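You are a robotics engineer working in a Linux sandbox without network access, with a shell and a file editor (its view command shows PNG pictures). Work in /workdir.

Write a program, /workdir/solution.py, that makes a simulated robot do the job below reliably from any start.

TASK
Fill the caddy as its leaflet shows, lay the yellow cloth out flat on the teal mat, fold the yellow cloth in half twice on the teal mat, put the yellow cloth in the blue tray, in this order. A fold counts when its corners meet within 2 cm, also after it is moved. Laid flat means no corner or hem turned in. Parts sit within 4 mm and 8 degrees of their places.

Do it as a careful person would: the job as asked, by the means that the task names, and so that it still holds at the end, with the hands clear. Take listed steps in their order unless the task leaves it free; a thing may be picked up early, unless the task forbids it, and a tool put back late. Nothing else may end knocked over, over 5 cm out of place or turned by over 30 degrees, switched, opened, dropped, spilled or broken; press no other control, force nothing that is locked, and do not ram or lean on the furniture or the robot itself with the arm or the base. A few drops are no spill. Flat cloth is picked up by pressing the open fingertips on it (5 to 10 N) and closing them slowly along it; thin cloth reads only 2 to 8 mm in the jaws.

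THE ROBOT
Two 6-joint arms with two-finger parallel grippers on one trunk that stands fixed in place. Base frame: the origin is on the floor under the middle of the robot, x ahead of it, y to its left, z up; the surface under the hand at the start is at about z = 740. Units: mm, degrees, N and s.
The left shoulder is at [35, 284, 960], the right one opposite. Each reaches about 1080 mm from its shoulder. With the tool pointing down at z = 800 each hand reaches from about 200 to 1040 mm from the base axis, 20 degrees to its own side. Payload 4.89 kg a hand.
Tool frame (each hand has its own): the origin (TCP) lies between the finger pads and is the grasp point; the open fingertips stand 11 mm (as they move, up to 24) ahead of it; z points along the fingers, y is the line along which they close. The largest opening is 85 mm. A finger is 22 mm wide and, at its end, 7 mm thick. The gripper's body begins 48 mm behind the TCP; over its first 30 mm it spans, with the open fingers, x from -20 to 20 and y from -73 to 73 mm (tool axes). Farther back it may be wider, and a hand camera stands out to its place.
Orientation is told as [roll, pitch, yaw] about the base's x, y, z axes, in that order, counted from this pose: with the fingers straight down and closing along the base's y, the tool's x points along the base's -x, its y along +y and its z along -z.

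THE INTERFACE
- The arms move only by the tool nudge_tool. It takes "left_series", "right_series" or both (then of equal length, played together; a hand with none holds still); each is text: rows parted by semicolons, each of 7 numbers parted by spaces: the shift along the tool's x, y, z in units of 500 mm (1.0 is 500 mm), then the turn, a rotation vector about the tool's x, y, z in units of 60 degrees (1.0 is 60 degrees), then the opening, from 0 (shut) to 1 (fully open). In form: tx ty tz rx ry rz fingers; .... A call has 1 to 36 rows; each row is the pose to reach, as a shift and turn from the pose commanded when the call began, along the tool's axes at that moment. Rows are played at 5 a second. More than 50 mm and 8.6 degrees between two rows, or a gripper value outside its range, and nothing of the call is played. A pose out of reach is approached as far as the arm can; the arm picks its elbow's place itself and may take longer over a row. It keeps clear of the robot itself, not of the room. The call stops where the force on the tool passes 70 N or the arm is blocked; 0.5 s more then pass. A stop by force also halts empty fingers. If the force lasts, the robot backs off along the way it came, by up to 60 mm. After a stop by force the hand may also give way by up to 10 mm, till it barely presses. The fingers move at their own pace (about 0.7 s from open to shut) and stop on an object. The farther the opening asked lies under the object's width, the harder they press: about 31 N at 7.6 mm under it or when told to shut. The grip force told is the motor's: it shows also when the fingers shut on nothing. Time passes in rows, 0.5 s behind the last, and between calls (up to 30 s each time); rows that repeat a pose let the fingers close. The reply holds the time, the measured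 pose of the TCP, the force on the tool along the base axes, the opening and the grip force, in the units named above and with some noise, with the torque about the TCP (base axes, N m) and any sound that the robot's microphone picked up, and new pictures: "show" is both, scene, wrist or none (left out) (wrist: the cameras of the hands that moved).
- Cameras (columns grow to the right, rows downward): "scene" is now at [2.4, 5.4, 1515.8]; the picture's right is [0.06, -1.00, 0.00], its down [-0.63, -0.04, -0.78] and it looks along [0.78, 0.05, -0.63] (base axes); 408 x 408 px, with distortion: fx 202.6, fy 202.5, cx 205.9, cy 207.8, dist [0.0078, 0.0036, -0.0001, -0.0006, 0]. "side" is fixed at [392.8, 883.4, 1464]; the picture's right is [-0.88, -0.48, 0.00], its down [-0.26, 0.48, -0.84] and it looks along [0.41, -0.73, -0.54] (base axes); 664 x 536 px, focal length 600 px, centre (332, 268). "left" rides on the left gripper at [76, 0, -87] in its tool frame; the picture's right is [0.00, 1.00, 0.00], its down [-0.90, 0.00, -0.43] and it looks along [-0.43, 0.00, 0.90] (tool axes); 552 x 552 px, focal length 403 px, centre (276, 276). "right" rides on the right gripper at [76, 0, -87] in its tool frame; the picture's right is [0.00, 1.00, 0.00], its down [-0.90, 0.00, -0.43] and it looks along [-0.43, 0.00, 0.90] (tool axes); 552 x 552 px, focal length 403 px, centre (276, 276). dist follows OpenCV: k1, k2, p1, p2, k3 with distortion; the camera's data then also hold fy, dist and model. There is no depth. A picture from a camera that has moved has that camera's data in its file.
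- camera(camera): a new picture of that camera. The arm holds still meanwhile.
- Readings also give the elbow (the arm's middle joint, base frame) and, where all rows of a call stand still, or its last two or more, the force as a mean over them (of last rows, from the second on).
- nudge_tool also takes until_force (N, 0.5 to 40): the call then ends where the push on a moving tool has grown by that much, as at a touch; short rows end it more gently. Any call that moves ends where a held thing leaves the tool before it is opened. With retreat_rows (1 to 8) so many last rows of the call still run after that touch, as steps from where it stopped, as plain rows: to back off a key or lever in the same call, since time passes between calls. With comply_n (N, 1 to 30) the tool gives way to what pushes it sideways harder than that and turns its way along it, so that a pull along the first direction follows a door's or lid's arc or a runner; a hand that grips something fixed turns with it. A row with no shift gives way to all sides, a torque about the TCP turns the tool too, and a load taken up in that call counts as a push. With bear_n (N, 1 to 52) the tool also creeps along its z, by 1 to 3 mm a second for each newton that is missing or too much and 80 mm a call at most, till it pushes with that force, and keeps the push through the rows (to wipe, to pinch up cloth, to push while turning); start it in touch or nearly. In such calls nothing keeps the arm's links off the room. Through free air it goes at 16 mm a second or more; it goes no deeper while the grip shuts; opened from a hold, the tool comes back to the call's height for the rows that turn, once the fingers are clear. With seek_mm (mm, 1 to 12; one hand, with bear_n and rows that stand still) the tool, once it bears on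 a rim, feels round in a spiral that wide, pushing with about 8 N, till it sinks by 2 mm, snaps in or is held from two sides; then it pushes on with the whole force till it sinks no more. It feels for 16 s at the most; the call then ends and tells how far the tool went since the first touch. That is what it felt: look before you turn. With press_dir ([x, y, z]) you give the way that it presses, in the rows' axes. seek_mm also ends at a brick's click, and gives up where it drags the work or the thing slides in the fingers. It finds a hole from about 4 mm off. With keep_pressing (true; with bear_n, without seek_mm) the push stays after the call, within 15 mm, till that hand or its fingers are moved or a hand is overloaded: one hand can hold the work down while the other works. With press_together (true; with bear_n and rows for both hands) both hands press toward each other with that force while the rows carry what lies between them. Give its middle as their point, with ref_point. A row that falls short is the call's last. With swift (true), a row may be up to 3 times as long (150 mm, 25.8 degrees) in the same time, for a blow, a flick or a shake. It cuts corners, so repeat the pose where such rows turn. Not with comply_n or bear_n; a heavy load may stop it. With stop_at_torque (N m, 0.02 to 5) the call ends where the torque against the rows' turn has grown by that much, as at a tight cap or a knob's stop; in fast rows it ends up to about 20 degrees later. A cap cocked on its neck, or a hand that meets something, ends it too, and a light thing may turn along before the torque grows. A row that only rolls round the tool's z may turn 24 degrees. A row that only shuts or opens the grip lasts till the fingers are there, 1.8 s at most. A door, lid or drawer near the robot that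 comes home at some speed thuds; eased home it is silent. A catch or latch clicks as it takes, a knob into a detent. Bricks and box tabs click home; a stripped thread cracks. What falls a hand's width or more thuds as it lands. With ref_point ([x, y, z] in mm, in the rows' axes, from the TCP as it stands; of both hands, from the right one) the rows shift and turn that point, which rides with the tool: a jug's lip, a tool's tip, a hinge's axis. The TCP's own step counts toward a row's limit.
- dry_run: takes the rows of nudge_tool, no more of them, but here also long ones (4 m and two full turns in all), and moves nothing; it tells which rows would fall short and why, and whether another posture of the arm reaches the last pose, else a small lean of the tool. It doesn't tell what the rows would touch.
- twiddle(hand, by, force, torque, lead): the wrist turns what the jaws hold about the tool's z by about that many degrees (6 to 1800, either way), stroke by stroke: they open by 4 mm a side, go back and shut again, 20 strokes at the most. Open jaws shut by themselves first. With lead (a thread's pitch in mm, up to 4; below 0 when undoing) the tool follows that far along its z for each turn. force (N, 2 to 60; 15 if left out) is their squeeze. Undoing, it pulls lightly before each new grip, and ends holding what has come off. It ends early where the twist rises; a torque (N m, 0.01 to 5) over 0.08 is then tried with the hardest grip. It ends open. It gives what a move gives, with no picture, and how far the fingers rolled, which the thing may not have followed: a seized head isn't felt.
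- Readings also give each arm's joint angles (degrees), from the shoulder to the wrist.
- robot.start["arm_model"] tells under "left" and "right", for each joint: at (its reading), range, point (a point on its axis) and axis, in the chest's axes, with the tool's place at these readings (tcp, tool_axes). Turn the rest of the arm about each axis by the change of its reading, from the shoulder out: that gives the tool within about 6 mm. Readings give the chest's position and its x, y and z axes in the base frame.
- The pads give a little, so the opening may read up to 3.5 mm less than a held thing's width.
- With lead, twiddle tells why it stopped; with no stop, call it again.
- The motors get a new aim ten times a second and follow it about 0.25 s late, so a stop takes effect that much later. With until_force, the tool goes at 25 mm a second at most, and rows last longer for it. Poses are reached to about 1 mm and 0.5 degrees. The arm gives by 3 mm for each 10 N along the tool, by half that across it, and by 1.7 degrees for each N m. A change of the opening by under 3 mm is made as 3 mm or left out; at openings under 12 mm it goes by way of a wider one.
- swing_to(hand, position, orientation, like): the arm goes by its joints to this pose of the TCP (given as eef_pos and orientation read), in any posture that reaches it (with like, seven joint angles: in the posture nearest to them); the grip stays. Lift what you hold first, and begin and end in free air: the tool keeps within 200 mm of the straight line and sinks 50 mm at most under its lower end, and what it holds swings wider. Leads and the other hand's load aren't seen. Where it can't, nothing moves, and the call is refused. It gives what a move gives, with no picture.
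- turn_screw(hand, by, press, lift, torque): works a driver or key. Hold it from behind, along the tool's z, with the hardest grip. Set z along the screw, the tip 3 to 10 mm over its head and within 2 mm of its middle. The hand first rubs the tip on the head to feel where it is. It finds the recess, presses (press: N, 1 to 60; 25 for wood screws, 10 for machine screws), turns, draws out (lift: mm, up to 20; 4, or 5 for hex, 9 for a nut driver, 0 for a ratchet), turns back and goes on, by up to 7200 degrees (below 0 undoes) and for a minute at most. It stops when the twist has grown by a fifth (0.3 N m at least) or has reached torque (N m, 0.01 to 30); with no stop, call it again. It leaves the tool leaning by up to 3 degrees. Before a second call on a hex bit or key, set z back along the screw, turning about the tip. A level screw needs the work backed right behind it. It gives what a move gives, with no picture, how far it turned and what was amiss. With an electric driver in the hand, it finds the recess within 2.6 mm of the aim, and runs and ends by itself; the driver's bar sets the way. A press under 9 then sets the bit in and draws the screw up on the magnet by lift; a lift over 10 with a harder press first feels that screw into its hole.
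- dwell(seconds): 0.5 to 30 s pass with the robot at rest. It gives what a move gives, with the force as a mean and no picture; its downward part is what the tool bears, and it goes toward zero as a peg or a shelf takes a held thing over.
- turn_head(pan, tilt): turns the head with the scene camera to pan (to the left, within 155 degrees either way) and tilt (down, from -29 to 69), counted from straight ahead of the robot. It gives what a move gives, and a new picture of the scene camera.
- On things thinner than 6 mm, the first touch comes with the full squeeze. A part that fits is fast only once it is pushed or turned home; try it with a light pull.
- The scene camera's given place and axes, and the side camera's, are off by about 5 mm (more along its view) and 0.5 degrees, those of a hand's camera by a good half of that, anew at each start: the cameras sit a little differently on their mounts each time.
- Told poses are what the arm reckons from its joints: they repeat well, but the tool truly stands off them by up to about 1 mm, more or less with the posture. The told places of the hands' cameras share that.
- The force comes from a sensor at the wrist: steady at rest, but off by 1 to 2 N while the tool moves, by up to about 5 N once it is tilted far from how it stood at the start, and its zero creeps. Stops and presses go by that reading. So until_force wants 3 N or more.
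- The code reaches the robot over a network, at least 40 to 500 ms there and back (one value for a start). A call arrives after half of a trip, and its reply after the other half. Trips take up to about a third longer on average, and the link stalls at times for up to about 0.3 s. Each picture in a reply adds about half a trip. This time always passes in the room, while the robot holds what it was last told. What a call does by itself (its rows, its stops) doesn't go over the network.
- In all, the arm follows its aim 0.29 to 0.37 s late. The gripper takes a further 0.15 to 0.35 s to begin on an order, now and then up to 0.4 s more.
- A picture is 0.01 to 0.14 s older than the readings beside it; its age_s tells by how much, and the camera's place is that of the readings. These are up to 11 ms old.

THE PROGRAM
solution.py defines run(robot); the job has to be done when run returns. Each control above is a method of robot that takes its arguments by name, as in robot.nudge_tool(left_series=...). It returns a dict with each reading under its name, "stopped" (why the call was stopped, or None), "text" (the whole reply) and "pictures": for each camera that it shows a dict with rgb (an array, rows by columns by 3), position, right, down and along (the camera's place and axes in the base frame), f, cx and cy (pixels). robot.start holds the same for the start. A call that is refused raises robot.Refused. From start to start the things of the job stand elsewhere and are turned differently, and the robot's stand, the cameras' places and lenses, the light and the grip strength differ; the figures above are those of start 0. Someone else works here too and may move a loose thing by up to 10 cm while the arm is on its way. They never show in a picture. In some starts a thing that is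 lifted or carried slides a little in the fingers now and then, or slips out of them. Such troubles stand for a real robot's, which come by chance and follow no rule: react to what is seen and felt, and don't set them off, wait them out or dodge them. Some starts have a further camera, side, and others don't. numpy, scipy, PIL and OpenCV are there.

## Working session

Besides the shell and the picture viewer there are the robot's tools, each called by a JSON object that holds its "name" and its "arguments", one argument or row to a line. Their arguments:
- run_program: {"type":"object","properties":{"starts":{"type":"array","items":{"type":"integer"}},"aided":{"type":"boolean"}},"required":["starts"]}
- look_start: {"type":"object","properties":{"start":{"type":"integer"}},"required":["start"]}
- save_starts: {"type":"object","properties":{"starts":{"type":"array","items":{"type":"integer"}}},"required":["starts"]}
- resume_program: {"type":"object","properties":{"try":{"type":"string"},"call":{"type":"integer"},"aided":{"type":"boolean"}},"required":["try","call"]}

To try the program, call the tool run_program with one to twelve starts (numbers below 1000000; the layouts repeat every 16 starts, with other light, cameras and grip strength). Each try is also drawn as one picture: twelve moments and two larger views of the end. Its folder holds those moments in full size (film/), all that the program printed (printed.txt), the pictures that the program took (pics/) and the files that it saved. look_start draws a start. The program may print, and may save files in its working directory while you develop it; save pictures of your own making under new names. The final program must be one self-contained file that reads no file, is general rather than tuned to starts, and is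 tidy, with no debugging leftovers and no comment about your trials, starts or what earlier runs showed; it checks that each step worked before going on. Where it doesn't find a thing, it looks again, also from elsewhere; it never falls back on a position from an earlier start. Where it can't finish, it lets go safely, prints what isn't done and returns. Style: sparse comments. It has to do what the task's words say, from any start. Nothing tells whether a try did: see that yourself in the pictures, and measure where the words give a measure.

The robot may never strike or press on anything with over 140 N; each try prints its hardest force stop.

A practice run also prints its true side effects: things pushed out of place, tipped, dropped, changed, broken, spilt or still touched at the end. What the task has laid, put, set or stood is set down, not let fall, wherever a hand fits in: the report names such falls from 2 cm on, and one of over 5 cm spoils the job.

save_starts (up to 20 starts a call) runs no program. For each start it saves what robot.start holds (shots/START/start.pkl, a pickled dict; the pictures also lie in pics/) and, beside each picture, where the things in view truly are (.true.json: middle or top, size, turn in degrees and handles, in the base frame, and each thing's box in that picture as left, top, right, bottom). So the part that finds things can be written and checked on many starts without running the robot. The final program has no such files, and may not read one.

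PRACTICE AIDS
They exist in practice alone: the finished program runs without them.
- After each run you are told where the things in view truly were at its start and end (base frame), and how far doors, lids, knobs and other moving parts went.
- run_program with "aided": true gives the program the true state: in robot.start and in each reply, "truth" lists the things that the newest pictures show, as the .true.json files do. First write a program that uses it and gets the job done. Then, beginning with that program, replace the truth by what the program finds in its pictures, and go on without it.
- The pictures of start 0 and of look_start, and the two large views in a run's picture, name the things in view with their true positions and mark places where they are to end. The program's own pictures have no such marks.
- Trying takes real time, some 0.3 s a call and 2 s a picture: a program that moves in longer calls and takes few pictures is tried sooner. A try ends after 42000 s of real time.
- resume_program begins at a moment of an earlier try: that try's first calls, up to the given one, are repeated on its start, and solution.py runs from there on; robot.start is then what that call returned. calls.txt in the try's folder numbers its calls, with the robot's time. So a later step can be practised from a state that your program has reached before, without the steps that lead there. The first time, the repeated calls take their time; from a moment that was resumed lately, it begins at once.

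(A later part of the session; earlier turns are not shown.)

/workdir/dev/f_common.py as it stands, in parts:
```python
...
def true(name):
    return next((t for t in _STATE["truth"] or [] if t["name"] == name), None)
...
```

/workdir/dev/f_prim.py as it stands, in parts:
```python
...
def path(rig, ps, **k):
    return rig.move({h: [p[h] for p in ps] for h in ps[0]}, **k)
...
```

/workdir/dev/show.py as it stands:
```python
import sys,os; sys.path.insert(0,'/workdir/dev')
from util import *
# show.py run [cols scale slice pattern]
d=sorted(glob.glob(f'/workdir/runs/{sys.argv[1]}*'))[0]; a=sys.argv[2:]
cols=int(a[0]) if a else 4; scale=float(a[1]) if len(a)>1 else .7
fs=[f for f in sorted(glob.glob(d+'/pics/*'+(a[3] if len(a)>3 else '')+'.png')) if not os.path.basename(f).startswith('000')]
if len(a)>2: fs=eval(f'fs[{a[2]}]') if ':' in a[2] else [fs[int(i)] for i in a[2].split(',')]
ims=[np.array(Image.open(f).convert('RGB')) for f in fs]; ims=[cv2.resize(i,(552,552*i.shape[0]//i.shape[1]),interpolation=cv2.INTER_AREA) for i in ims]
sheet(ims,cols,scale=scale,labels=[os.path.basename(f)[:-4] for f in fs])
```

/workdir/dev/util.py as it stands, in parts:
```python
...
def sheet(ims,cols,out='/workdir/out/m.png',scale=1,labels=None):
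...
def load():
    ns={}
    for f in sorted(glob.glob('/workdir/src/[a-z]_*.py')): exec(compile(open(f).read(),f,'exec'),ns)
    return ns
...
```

View /workdir/out/m.png

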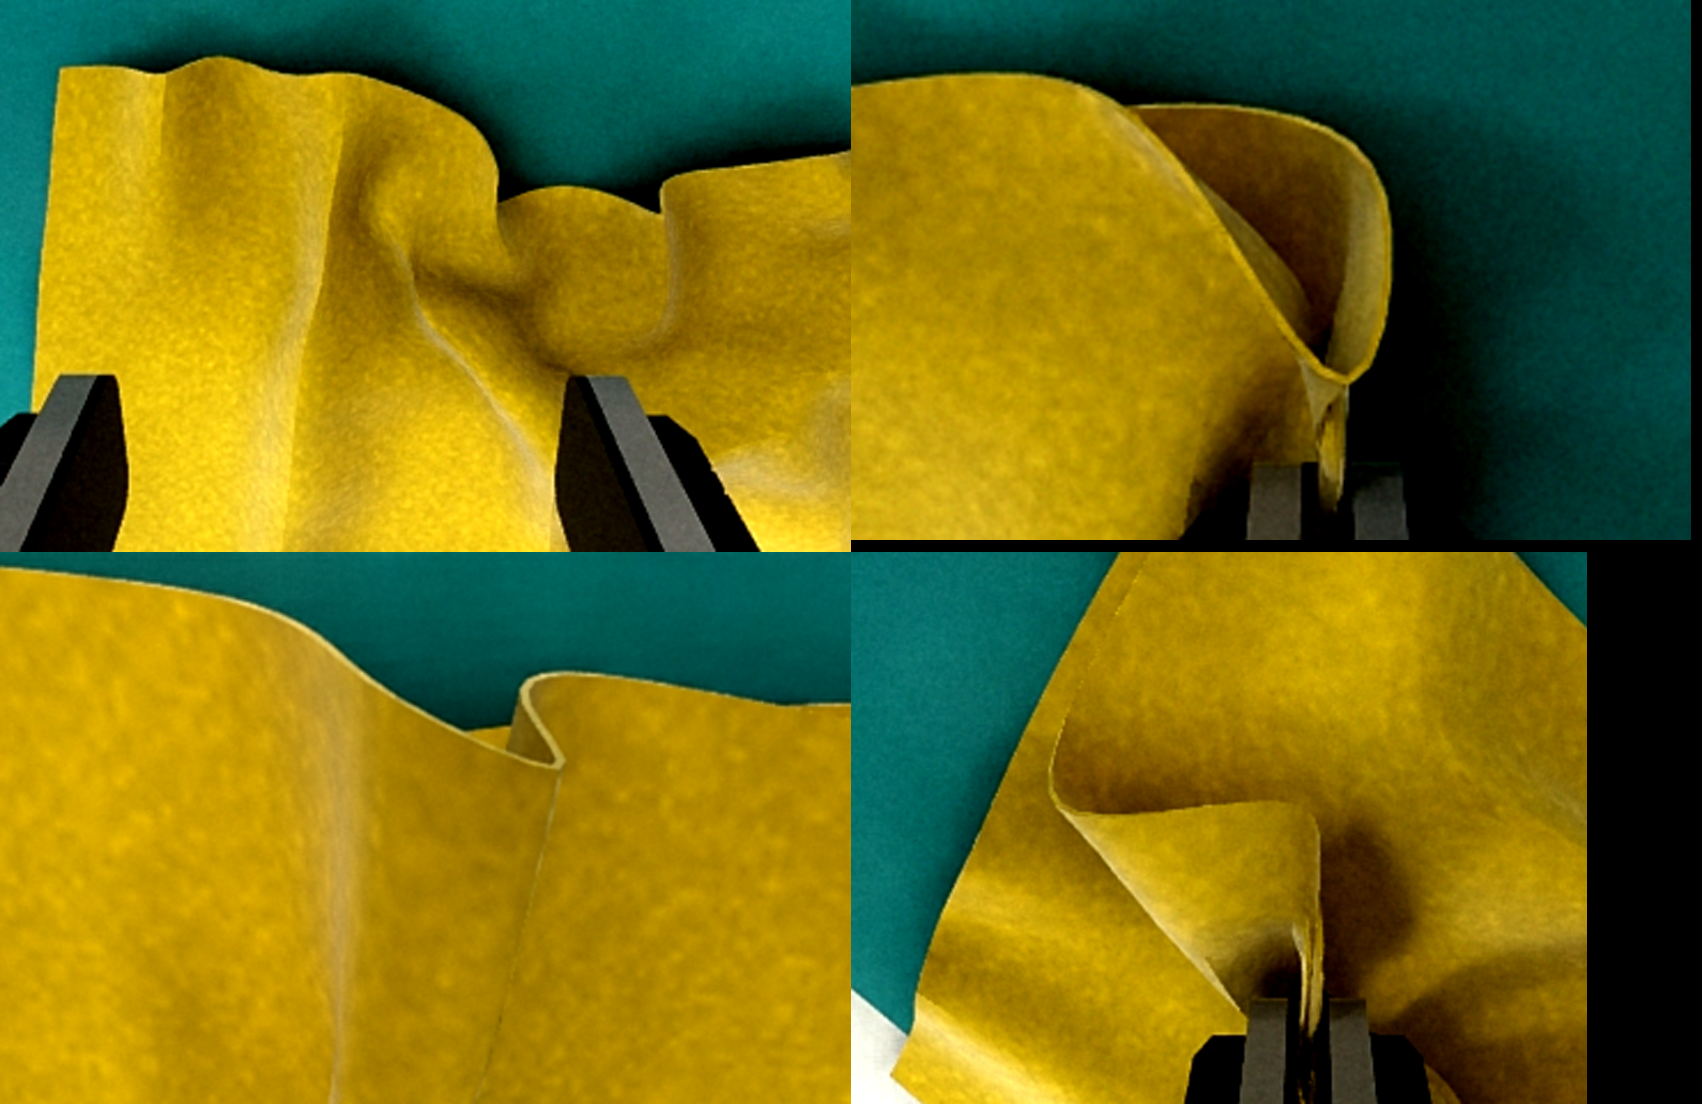

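```bash
cd /workdir && cut -c1-230 runs/005_start0/log.txt; python3 dev/show.py 005 6 .55 9:40
```

```text
[22 52s 36r] {'left': array([-0.2 , -0.3 , -0.07, -0.24,  0.37,  1.72]), 'right': array([ 0.06,  0.42, -0.07,  1.23,  2.56,  3.2 ])} [821.8   -0.36 739.73  -0.06   0.     0.  ] [871.99 415.41 739.73 125.02   0.     0.  ] None
[25 60s 41r] bring purple mould left True 0 248 305 [825.  -17.6 741.7  67.9]
[27 64s 44r] seen [-1.7  0.5  0.   0.4]
[30 72s 50r] gripped 45.9 20.2 [  -0.2    0.3    0.3 -359.8   -0.3    0.1]
[32 80s 61r] carried None 45.9
[33 80s 62r] caddy [-0.2  -0.01  0.   -0.  ] [0.79 0.39]
[34 82s 64r] over [  -0.3   -0.7    9.8 -360.     0.1    0.2]
[35 83s 67r] down stopped in row 5 (left hand): the force on the tool changed by as much as was asked; the commanded pose now lies on the row's line, as far along as the tool got [  -0.3    0.     4.1 -360.    -0.     0.2] [0.5 0.
[36 101s 104r] seek None ight_elbow: [50.9, -410.0, 1385.0]
left joints allow a turn about the tool's z of: [110.0, -240.0]
the left tool went since the first touch: [-5.8, 0.8, -2.2]
chest position: [-0.3, -0.1, 960.0]
chest axes: [[1.0, 0.0, 0.0003], [0.0, 1.0, 0.0001], [-0.0003, -0.0001, 1.0]]
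head pan, tilt: [3.5, 38.8] [  -5.5    0.7    1.9 -359.8    0.1    0. ]
[39 106s 109r] bring white pot left True 0 340 345 [767.1  91.2 741.7   0. ]
[41 110s 112r] seen [-1.1 -0.2  0.   0. ]
[44 118s 117r] gripped 42.2 17.9 [   0.2   -0.1    0.1 -359.8   -0.    -0.2]
[46 126s 124r] carried None 42.2
[47 126s 124r] caddy [-3.31 -0.42  0.   -0.38] [0.8  0.37]
[48 127s 126r] over [  -0.9    0.2   17.  -359.8    0.1    0.2]
[49 129s 127r] down stopped in row 5 (left hand): the force on the tool changed by as much as was asked; the commanded pose now lies on the row's line, as far along as the tool got [  -0.2   -0.2   12.3 -359.8    0.1    0.2] [-0.1
[50 132s 131r] seek stopped in row 4 (left hand): it sank and bears again, or is held from two sides; the commanded pose is now the measured one ol went since the first touch: [-1.0, 0.2, -7.6]
chest position: [0.0, -0.0, 960.0]
chest axes: [[1.0, 0.0, 0.0], [0.0, 1.0, 0.0], [0.0, 0.0, 1.0]]
head pan, tilt: [3.5, 38.8]
stopped in row 4 (left hand): it sank and bears again, or is held from two sides; the commanded pose is now the measured one [  -1.6   -0.2    4.1 -359.9   -0.    -0.1]
[53 136s 135r] bring pink pot left True 0 350 345 [839.9 134.1 741.7   0. ]
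[55 140s 137r] seen [-1.6  0.2  0.   0. ]
[58 148s 143r] gripped 42.2 17.2 [   0.2    0.    -0.4 -360.     0.2   -0.1]
[60 154s 148r] carried None 42.2
[61 154s 149r] caddy [-3.21 -0.03  0.   -0.39] [0.8  0.39]
[62 156s 150r] over [   0.    -0.1   16.9 -360.     0.3    0. ]
[63 157s 152r] down stopped in row 5 (left hand): the force on the tool changed by as much as was asked; the commanded pose now lies on the row's line, as far along as the tool got [   0.3    0.2   12.9 -360.     0.3    0. ] [ 0.6
[64 171s 170r] seek stopped in row 4 (left hand): it sank and bears again, or is held from two sides; the commanded pose is now the measured one l went since the first touch: [-2.1, -2.4, -9.4]
chest position: [0.0, -0.0, 960.0]
chest axes: [[1.0, 0.0, 0.0], [0.0, 1.0, 0.0], [0.0, 0.0, 1.0]]
head pan, tilt: [3.5, 38.8]
stopped in row 4 (left hand): it sank and bears again, or is held from two sides; the commanded pose is now the measured one [  -1.8   -2.4    3.4 -358.4   -0.8    0.1]
[67 175s 174r] bring white cup left True 17 350 335 [965.5  85.3 741.7   0. ]
[69 178s 176r] seen [-2.1 -0.5  0.   0. ]
[72 187s 182r] gripped 52.0 1.3 [   0.1    0.4    1.  -360.1    0.1   -0.2]
[74 194s 189r] carried None 52.0
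[75 194s 190r] caddy [-1.07 -1.06  0.    0.03] [0.41 0.66]
[76 196s 192r] over [  -0.3   -0.    19.4 -360.3   -0.2   -0.2]
[77 199s 195r] down stopped in row 10 (left hand): the force on the tool changed by as much as was asked; the commanded pose now lies on the row's line, as far along as the tool got [  -0.4   -0.5    2.7 -360.     0.     0.2] [-0.
[78 205s 203r] seek stopped in row 4 (left hand): it sank and bears again, or is held from two sides; the commanded pose is now the measured one e first touch: [-0.2, -0.7, -23.0]
chest position: [0.0, -0.1, 960.0]
chest axes: [[1.0, 0.0, 0.0001], [0.0, 1.0, 0.0001], [-0.0001, -0.0001, 1.0]]
head pan, tilt: [3.5, 38.8]
stopped in row 4 (left hand): it sank and bears again, or is held from two sides; the commanded pose is now the measured one [  -0.4   -1.5  -26.4 -360.     0.8   -0.2]
[81 209s 208r] bring pink cup left True 0 330 355 [ 655.3 -118.4  741.7    0. ]
[83 214s 211r] seen [-1.   0.5  0.   0. ]
[86 223s 217r] gripped 52.0 8.1 [   0.1   -0.    -0.4 -360.     0.4   -0.1]
[88 230s 224r] carried None 51.7
[89 230s 224r] caddy [-1.27 -1.09  0.    0.  ] [0.64 0.48]
[90 231s 226r] over [   0.4   -0.1   20.6 -359.8    0.1    0. ]
[91 233s 228r] down stopped in row 5 (left hand): the force on the tool changed by as much as was asked; the commanded pose now lies on the row's line, as far along as the tool got [   0.2   -0.6   15.6 -359.8    0.1    0. ] [ 0.1
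[92 242s 241r] seek stopped in row 4 (left hand): it sank and bears again, or is held from two sides; the commanded pose is now the measured one nce the first touch: [-0.9, -0.4, -39.5]
chest position: [-0.1, -0.0, 960.0]
chest axes: [[1.0, 0.0, 0.0001], [0.0, 1.0, 0.0], [-0.0001, 0.0, 1.0]]
head pan, tilt: [3.5, 38.8]
stopped in row 4 (left hand): it sank and bears again, or is held from two sides; the commanded pose is now the measured one [  -0.2   -0.8  -27.3 -359.8    0.2    0. ]
[95 246s 245r] bring white rod left True 0 10 365 [629.3 339.  744.7   0. ]
[97 249s 248r] seen [-0.2  0.2  0.   0. ]
[100 257s 254r] gripped 8.8 22.4 [-0.   0.5 -0.2  0.   0.1  0.1]
[102 263s 259r] carried None 8.8
[103 263s 260r] caddy [-1.32 -1.19  0.    0.02] [0.59 0.8 ]
[104 264s 261r] over [  -0.2   -0.1   40.4 -360.3   -0.1   -0.3]
[105 268s 267r] down stopped in row 17 (left hand): the force on the tool changed by as much as was asked; the commanded pose now lies on the row's line, as far along as the tool got [  -0.    -0.6    3.9 -359.8   -0.2    0.1] [ 0
[106 286s 296r] seek None ight_elbow: [50.9, -410.0, 1385.0]
left joints allow a turn about the tool's z of: [170.0, -180.0]
the left tool went since the first touch: [1.2, -0.8, -1.5]
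chest position: [-0.2, -0.1, 960.0]
chest axes: [[1.0, 0.0, 0.0002], [0.0, 1.0, 0.0001], [-0.0002, -0.0001, 1.0]]
head pan, tilt: [3.5, 38.8] [   1.1   -1.5    2.3 -360.5    0.1   -0.2]
[109 291s 301r] bring pink rod left True 0 0 385 [632.8 283.3 744.7   0. ]
[111 294s 304r] seen [ 0.5 -0.2  0.   0. ]
[114 302s 310r] gripped 8.8 22.1 [ 0.1  0.4 -0.1 -0.3  0.1 -0.1]
[116 307s 316r] carried None 8.8
[117 307s 317r] caddy [ 1.03 -2.28  0.   -0.1 ] [0.57 0.85]
[118 309s 318r] over [   0.3    0.2   40.  -359.9    0.1    0.3]
[119 311s 321r] down stopped in row 6 (left hand): the force on the tool changed by as much as was asked; the commanded pose now lies on the row's line, as far along as the tool got [   0.6   -0.3   34.3 -359.9    0.1    0.2] [ 0.
[120 331s 353r] seek None ight_elbow: [50.9, -410.0, 1385.0]
left joints allow a turn about the tool's z of: [190.0, -150.0]
the left tool went since the first touch: [0.4, -0.3, -1.5]
chest position: [-0.2, -0.1, 960.0]
chest axes: [[1.0, 0.0, 0.0002], [0.0, 1.0, 0.0001], [-0.0002, -0.0001, 1.0]]
head pan, tilt: [3.5, 38.8] [   1.    -0.9    2.5 -359.9    0.3    0. ]
```

View /workdir/out/m.png

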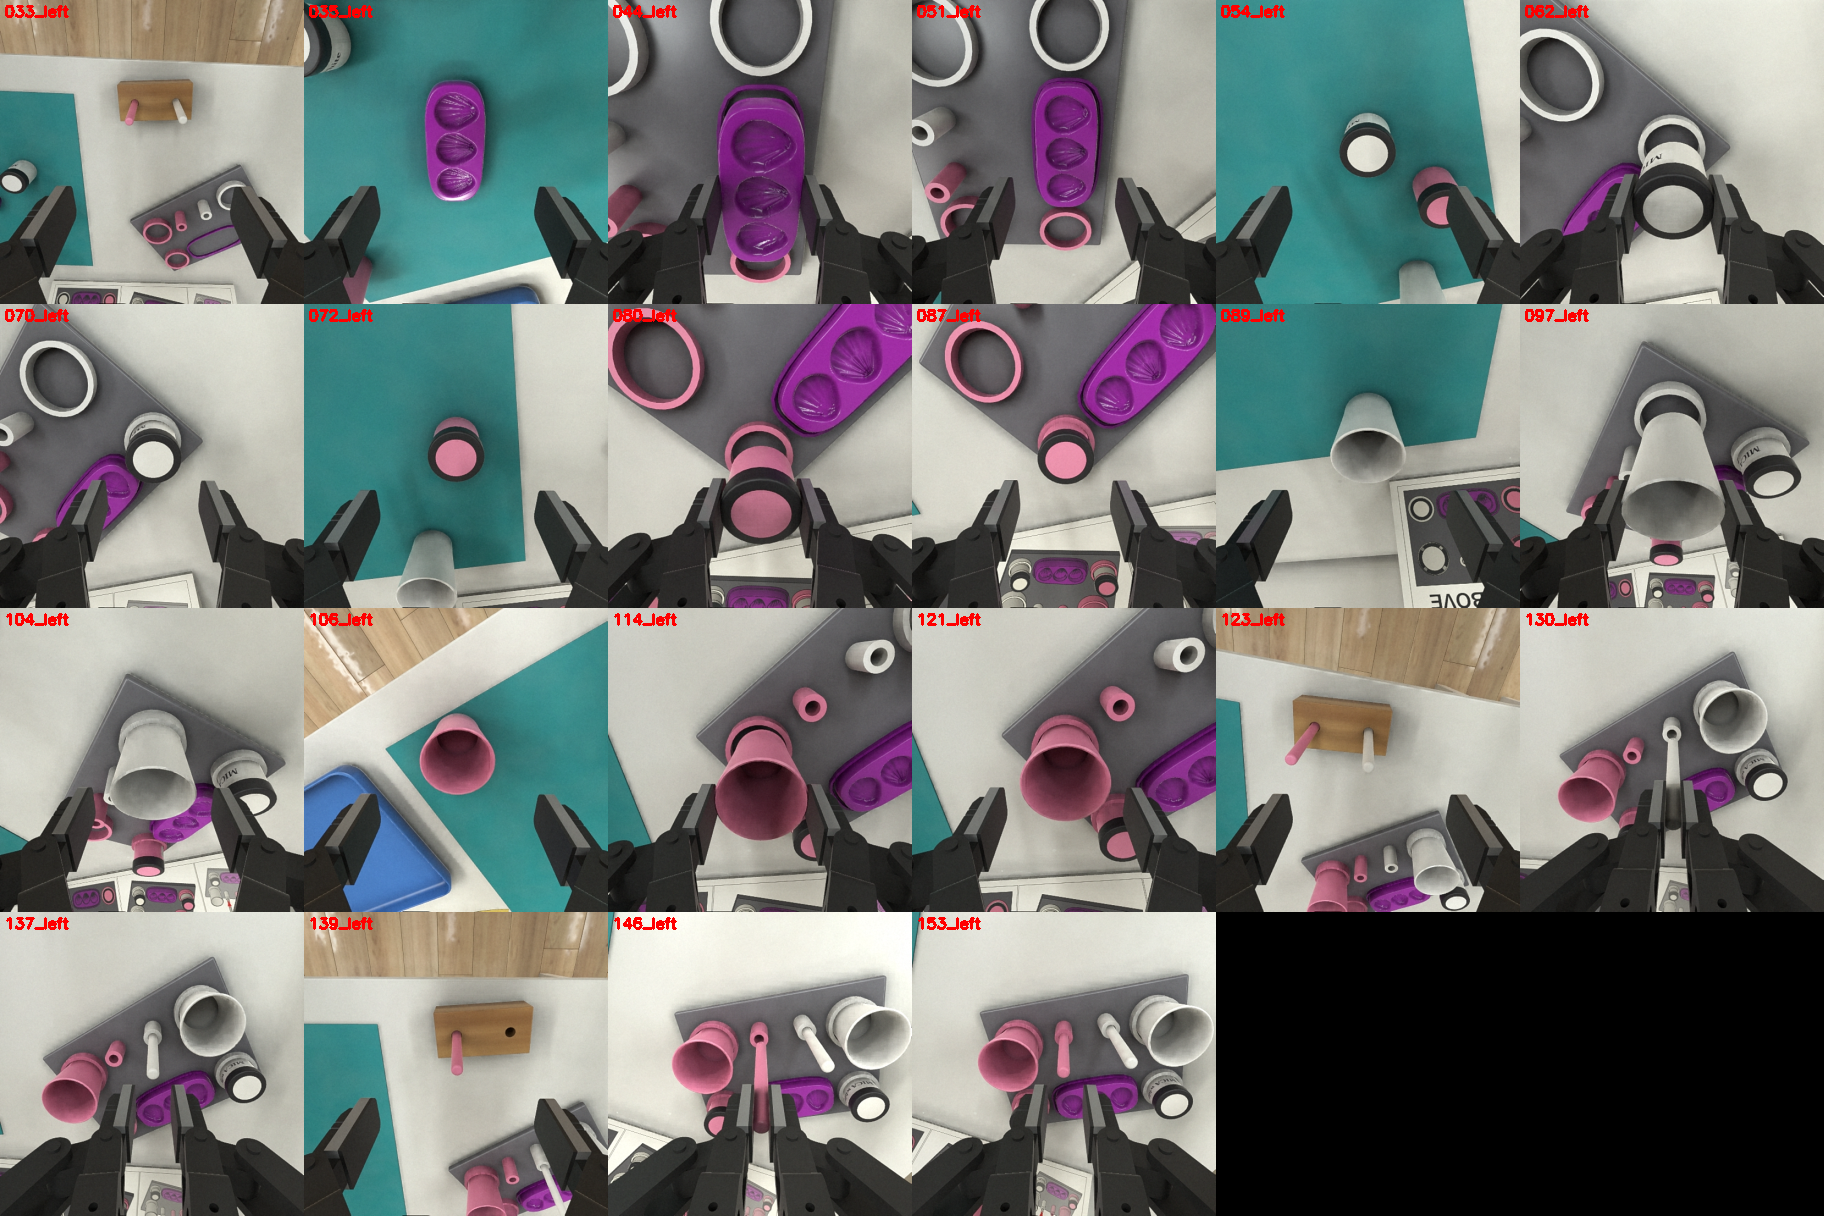

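```bash
cd /workdir && python3 - <<'E'
import sys; sys.path.insert(0,'dev')
from util import *
def crop(f,b,k):
    c=np.array(Image.open('runs/005_start0/pics/%03d_left.png'%f).convert('RGB'))[b[1]:b[3],b[0]:b[2]]
    return cv2.resize(c,None,fx=k,fy=k,interpolation=cv2.INTER_CUBIC)
B=(160,170,400,460)
sheet([crop(f,B,2) for f in (62,80,130,146)]+[crop(44,(130,130,420,480),1.65),crop(97,(130,130,420,480),1.65),crop(114,(130,130,420,480),1.65),crop(51,(130,130,420,480),1.65)],4,scale=.95)
E
python3 - <<'E'
import json
T=json.load(open('/workdir/shots/0/pics/000_side.true.json'))['things']
for t in T: print({k:v for k,v in t.items() if k!='box'})
E
```

```text
{'name': 'pouring caddy', 'centre': [871.0, 415.0, 762.0], 'size': [230.0, 170.0, 44.0], 'yaw': 125.0, 'tilt': 0, 'foot_top_z': [740.0, 784.0]}
{'name': 'three-well mould', 'centre': [823.0, -18.0, 750.0], 'size': [102.0, 47.0, 16.0], 'yaw': 68.0, 'tilt': 0, 'foot_top_z': [742.0, 758.0]}
{'name': 'pink silicone cup', 'centre': [654.0, -118.0, 773.0], 'size': [56.0, 55.0, 62.0], 'yaw': -98.0, 'tilt': 0, 'foot_top_z': [742.0, 804.0]}
{'name': 'pink mica pot', 'centre': [838.0, 134.0, 762.0], 'size': [42.0, 42.0, 41.0], 'yaw': 105.0, 'tilt': 0, 'foot_top_z': [742.0, 783.0]}
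{'name': 'pink stirring rod', 'centre': [633.0, 283.0, 800.0], 'size': [9.0, 9.0, 110.0], 'yaw': 4.0, 'tilt': 0, 'foot_top_z': [745.0, 855.0]}
{'name': 'white silicone cup', 'centre': [962.0, 85.0, 773.0], 'size': [56.0, 55.0, 62.0], 'yaw': 92.0, 'tilt': 0, 'foot_top_z': [742.0, 804.0]}
{'name': 'white mica pot', 'centre': [765.0, 91.0, 762.0], 'size': [42.0, 42.0, 41.0], 'yaw': -23.0, 'tilt': 0, 'foot_top_z': [742.0, 783.0]}
{'name': 'white stirring rod', 'centre': [629.0, 339.0, 800.0], 'size': [9.0, 9.0, 110.0], 'yaw': 4.0, 'tilt': 0, 'foot_top_z': [745.0, 855.0]}
{'name': 'yellow cloth', 'centre': [979.0, -329.0, 760.0], 'corners': [[946.0, -191.0, 741.0], [910.0, -360.0, 743.0], [994.0, -433.0, 750.0], [1038.0, -255.0, 741.0]], 'top_z': 799.0, 'own_corners': [[910.0, -360.0, 743.0], [994.0, -433.0, 750.0], [1000.0, -312.0, 784.0], [946.0, -191.0, 741.0]], 'lies_open': 0.27}
{'name': 'teal mat', 'top': [820.0, 0.0, 742.0], 'size': [380.0, 380.0], 'yaw': -90.0}
{'name': 'pour tray', 'top': [730.0, -335.0, 744.0], 'size': [214.0, 214.0], 'yaw': -90.0}
{'name': 'rod block', 'centre': [631.0, 311.0, 757.0], 'size': [100.0, 50.0, 35.0], 'yaw': -86.0, 'tilt': 0, 'foot_top_z': [740.0, 775.0]}
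{'name': 'blue tray', 'centre': [730.0, -335.0, 751.0], 'size': [220.0, 220.0, 22.0], 'yaw': -90.0, 'tilt': 0, 'foot_top_z': [740.0, 762.0]}
```

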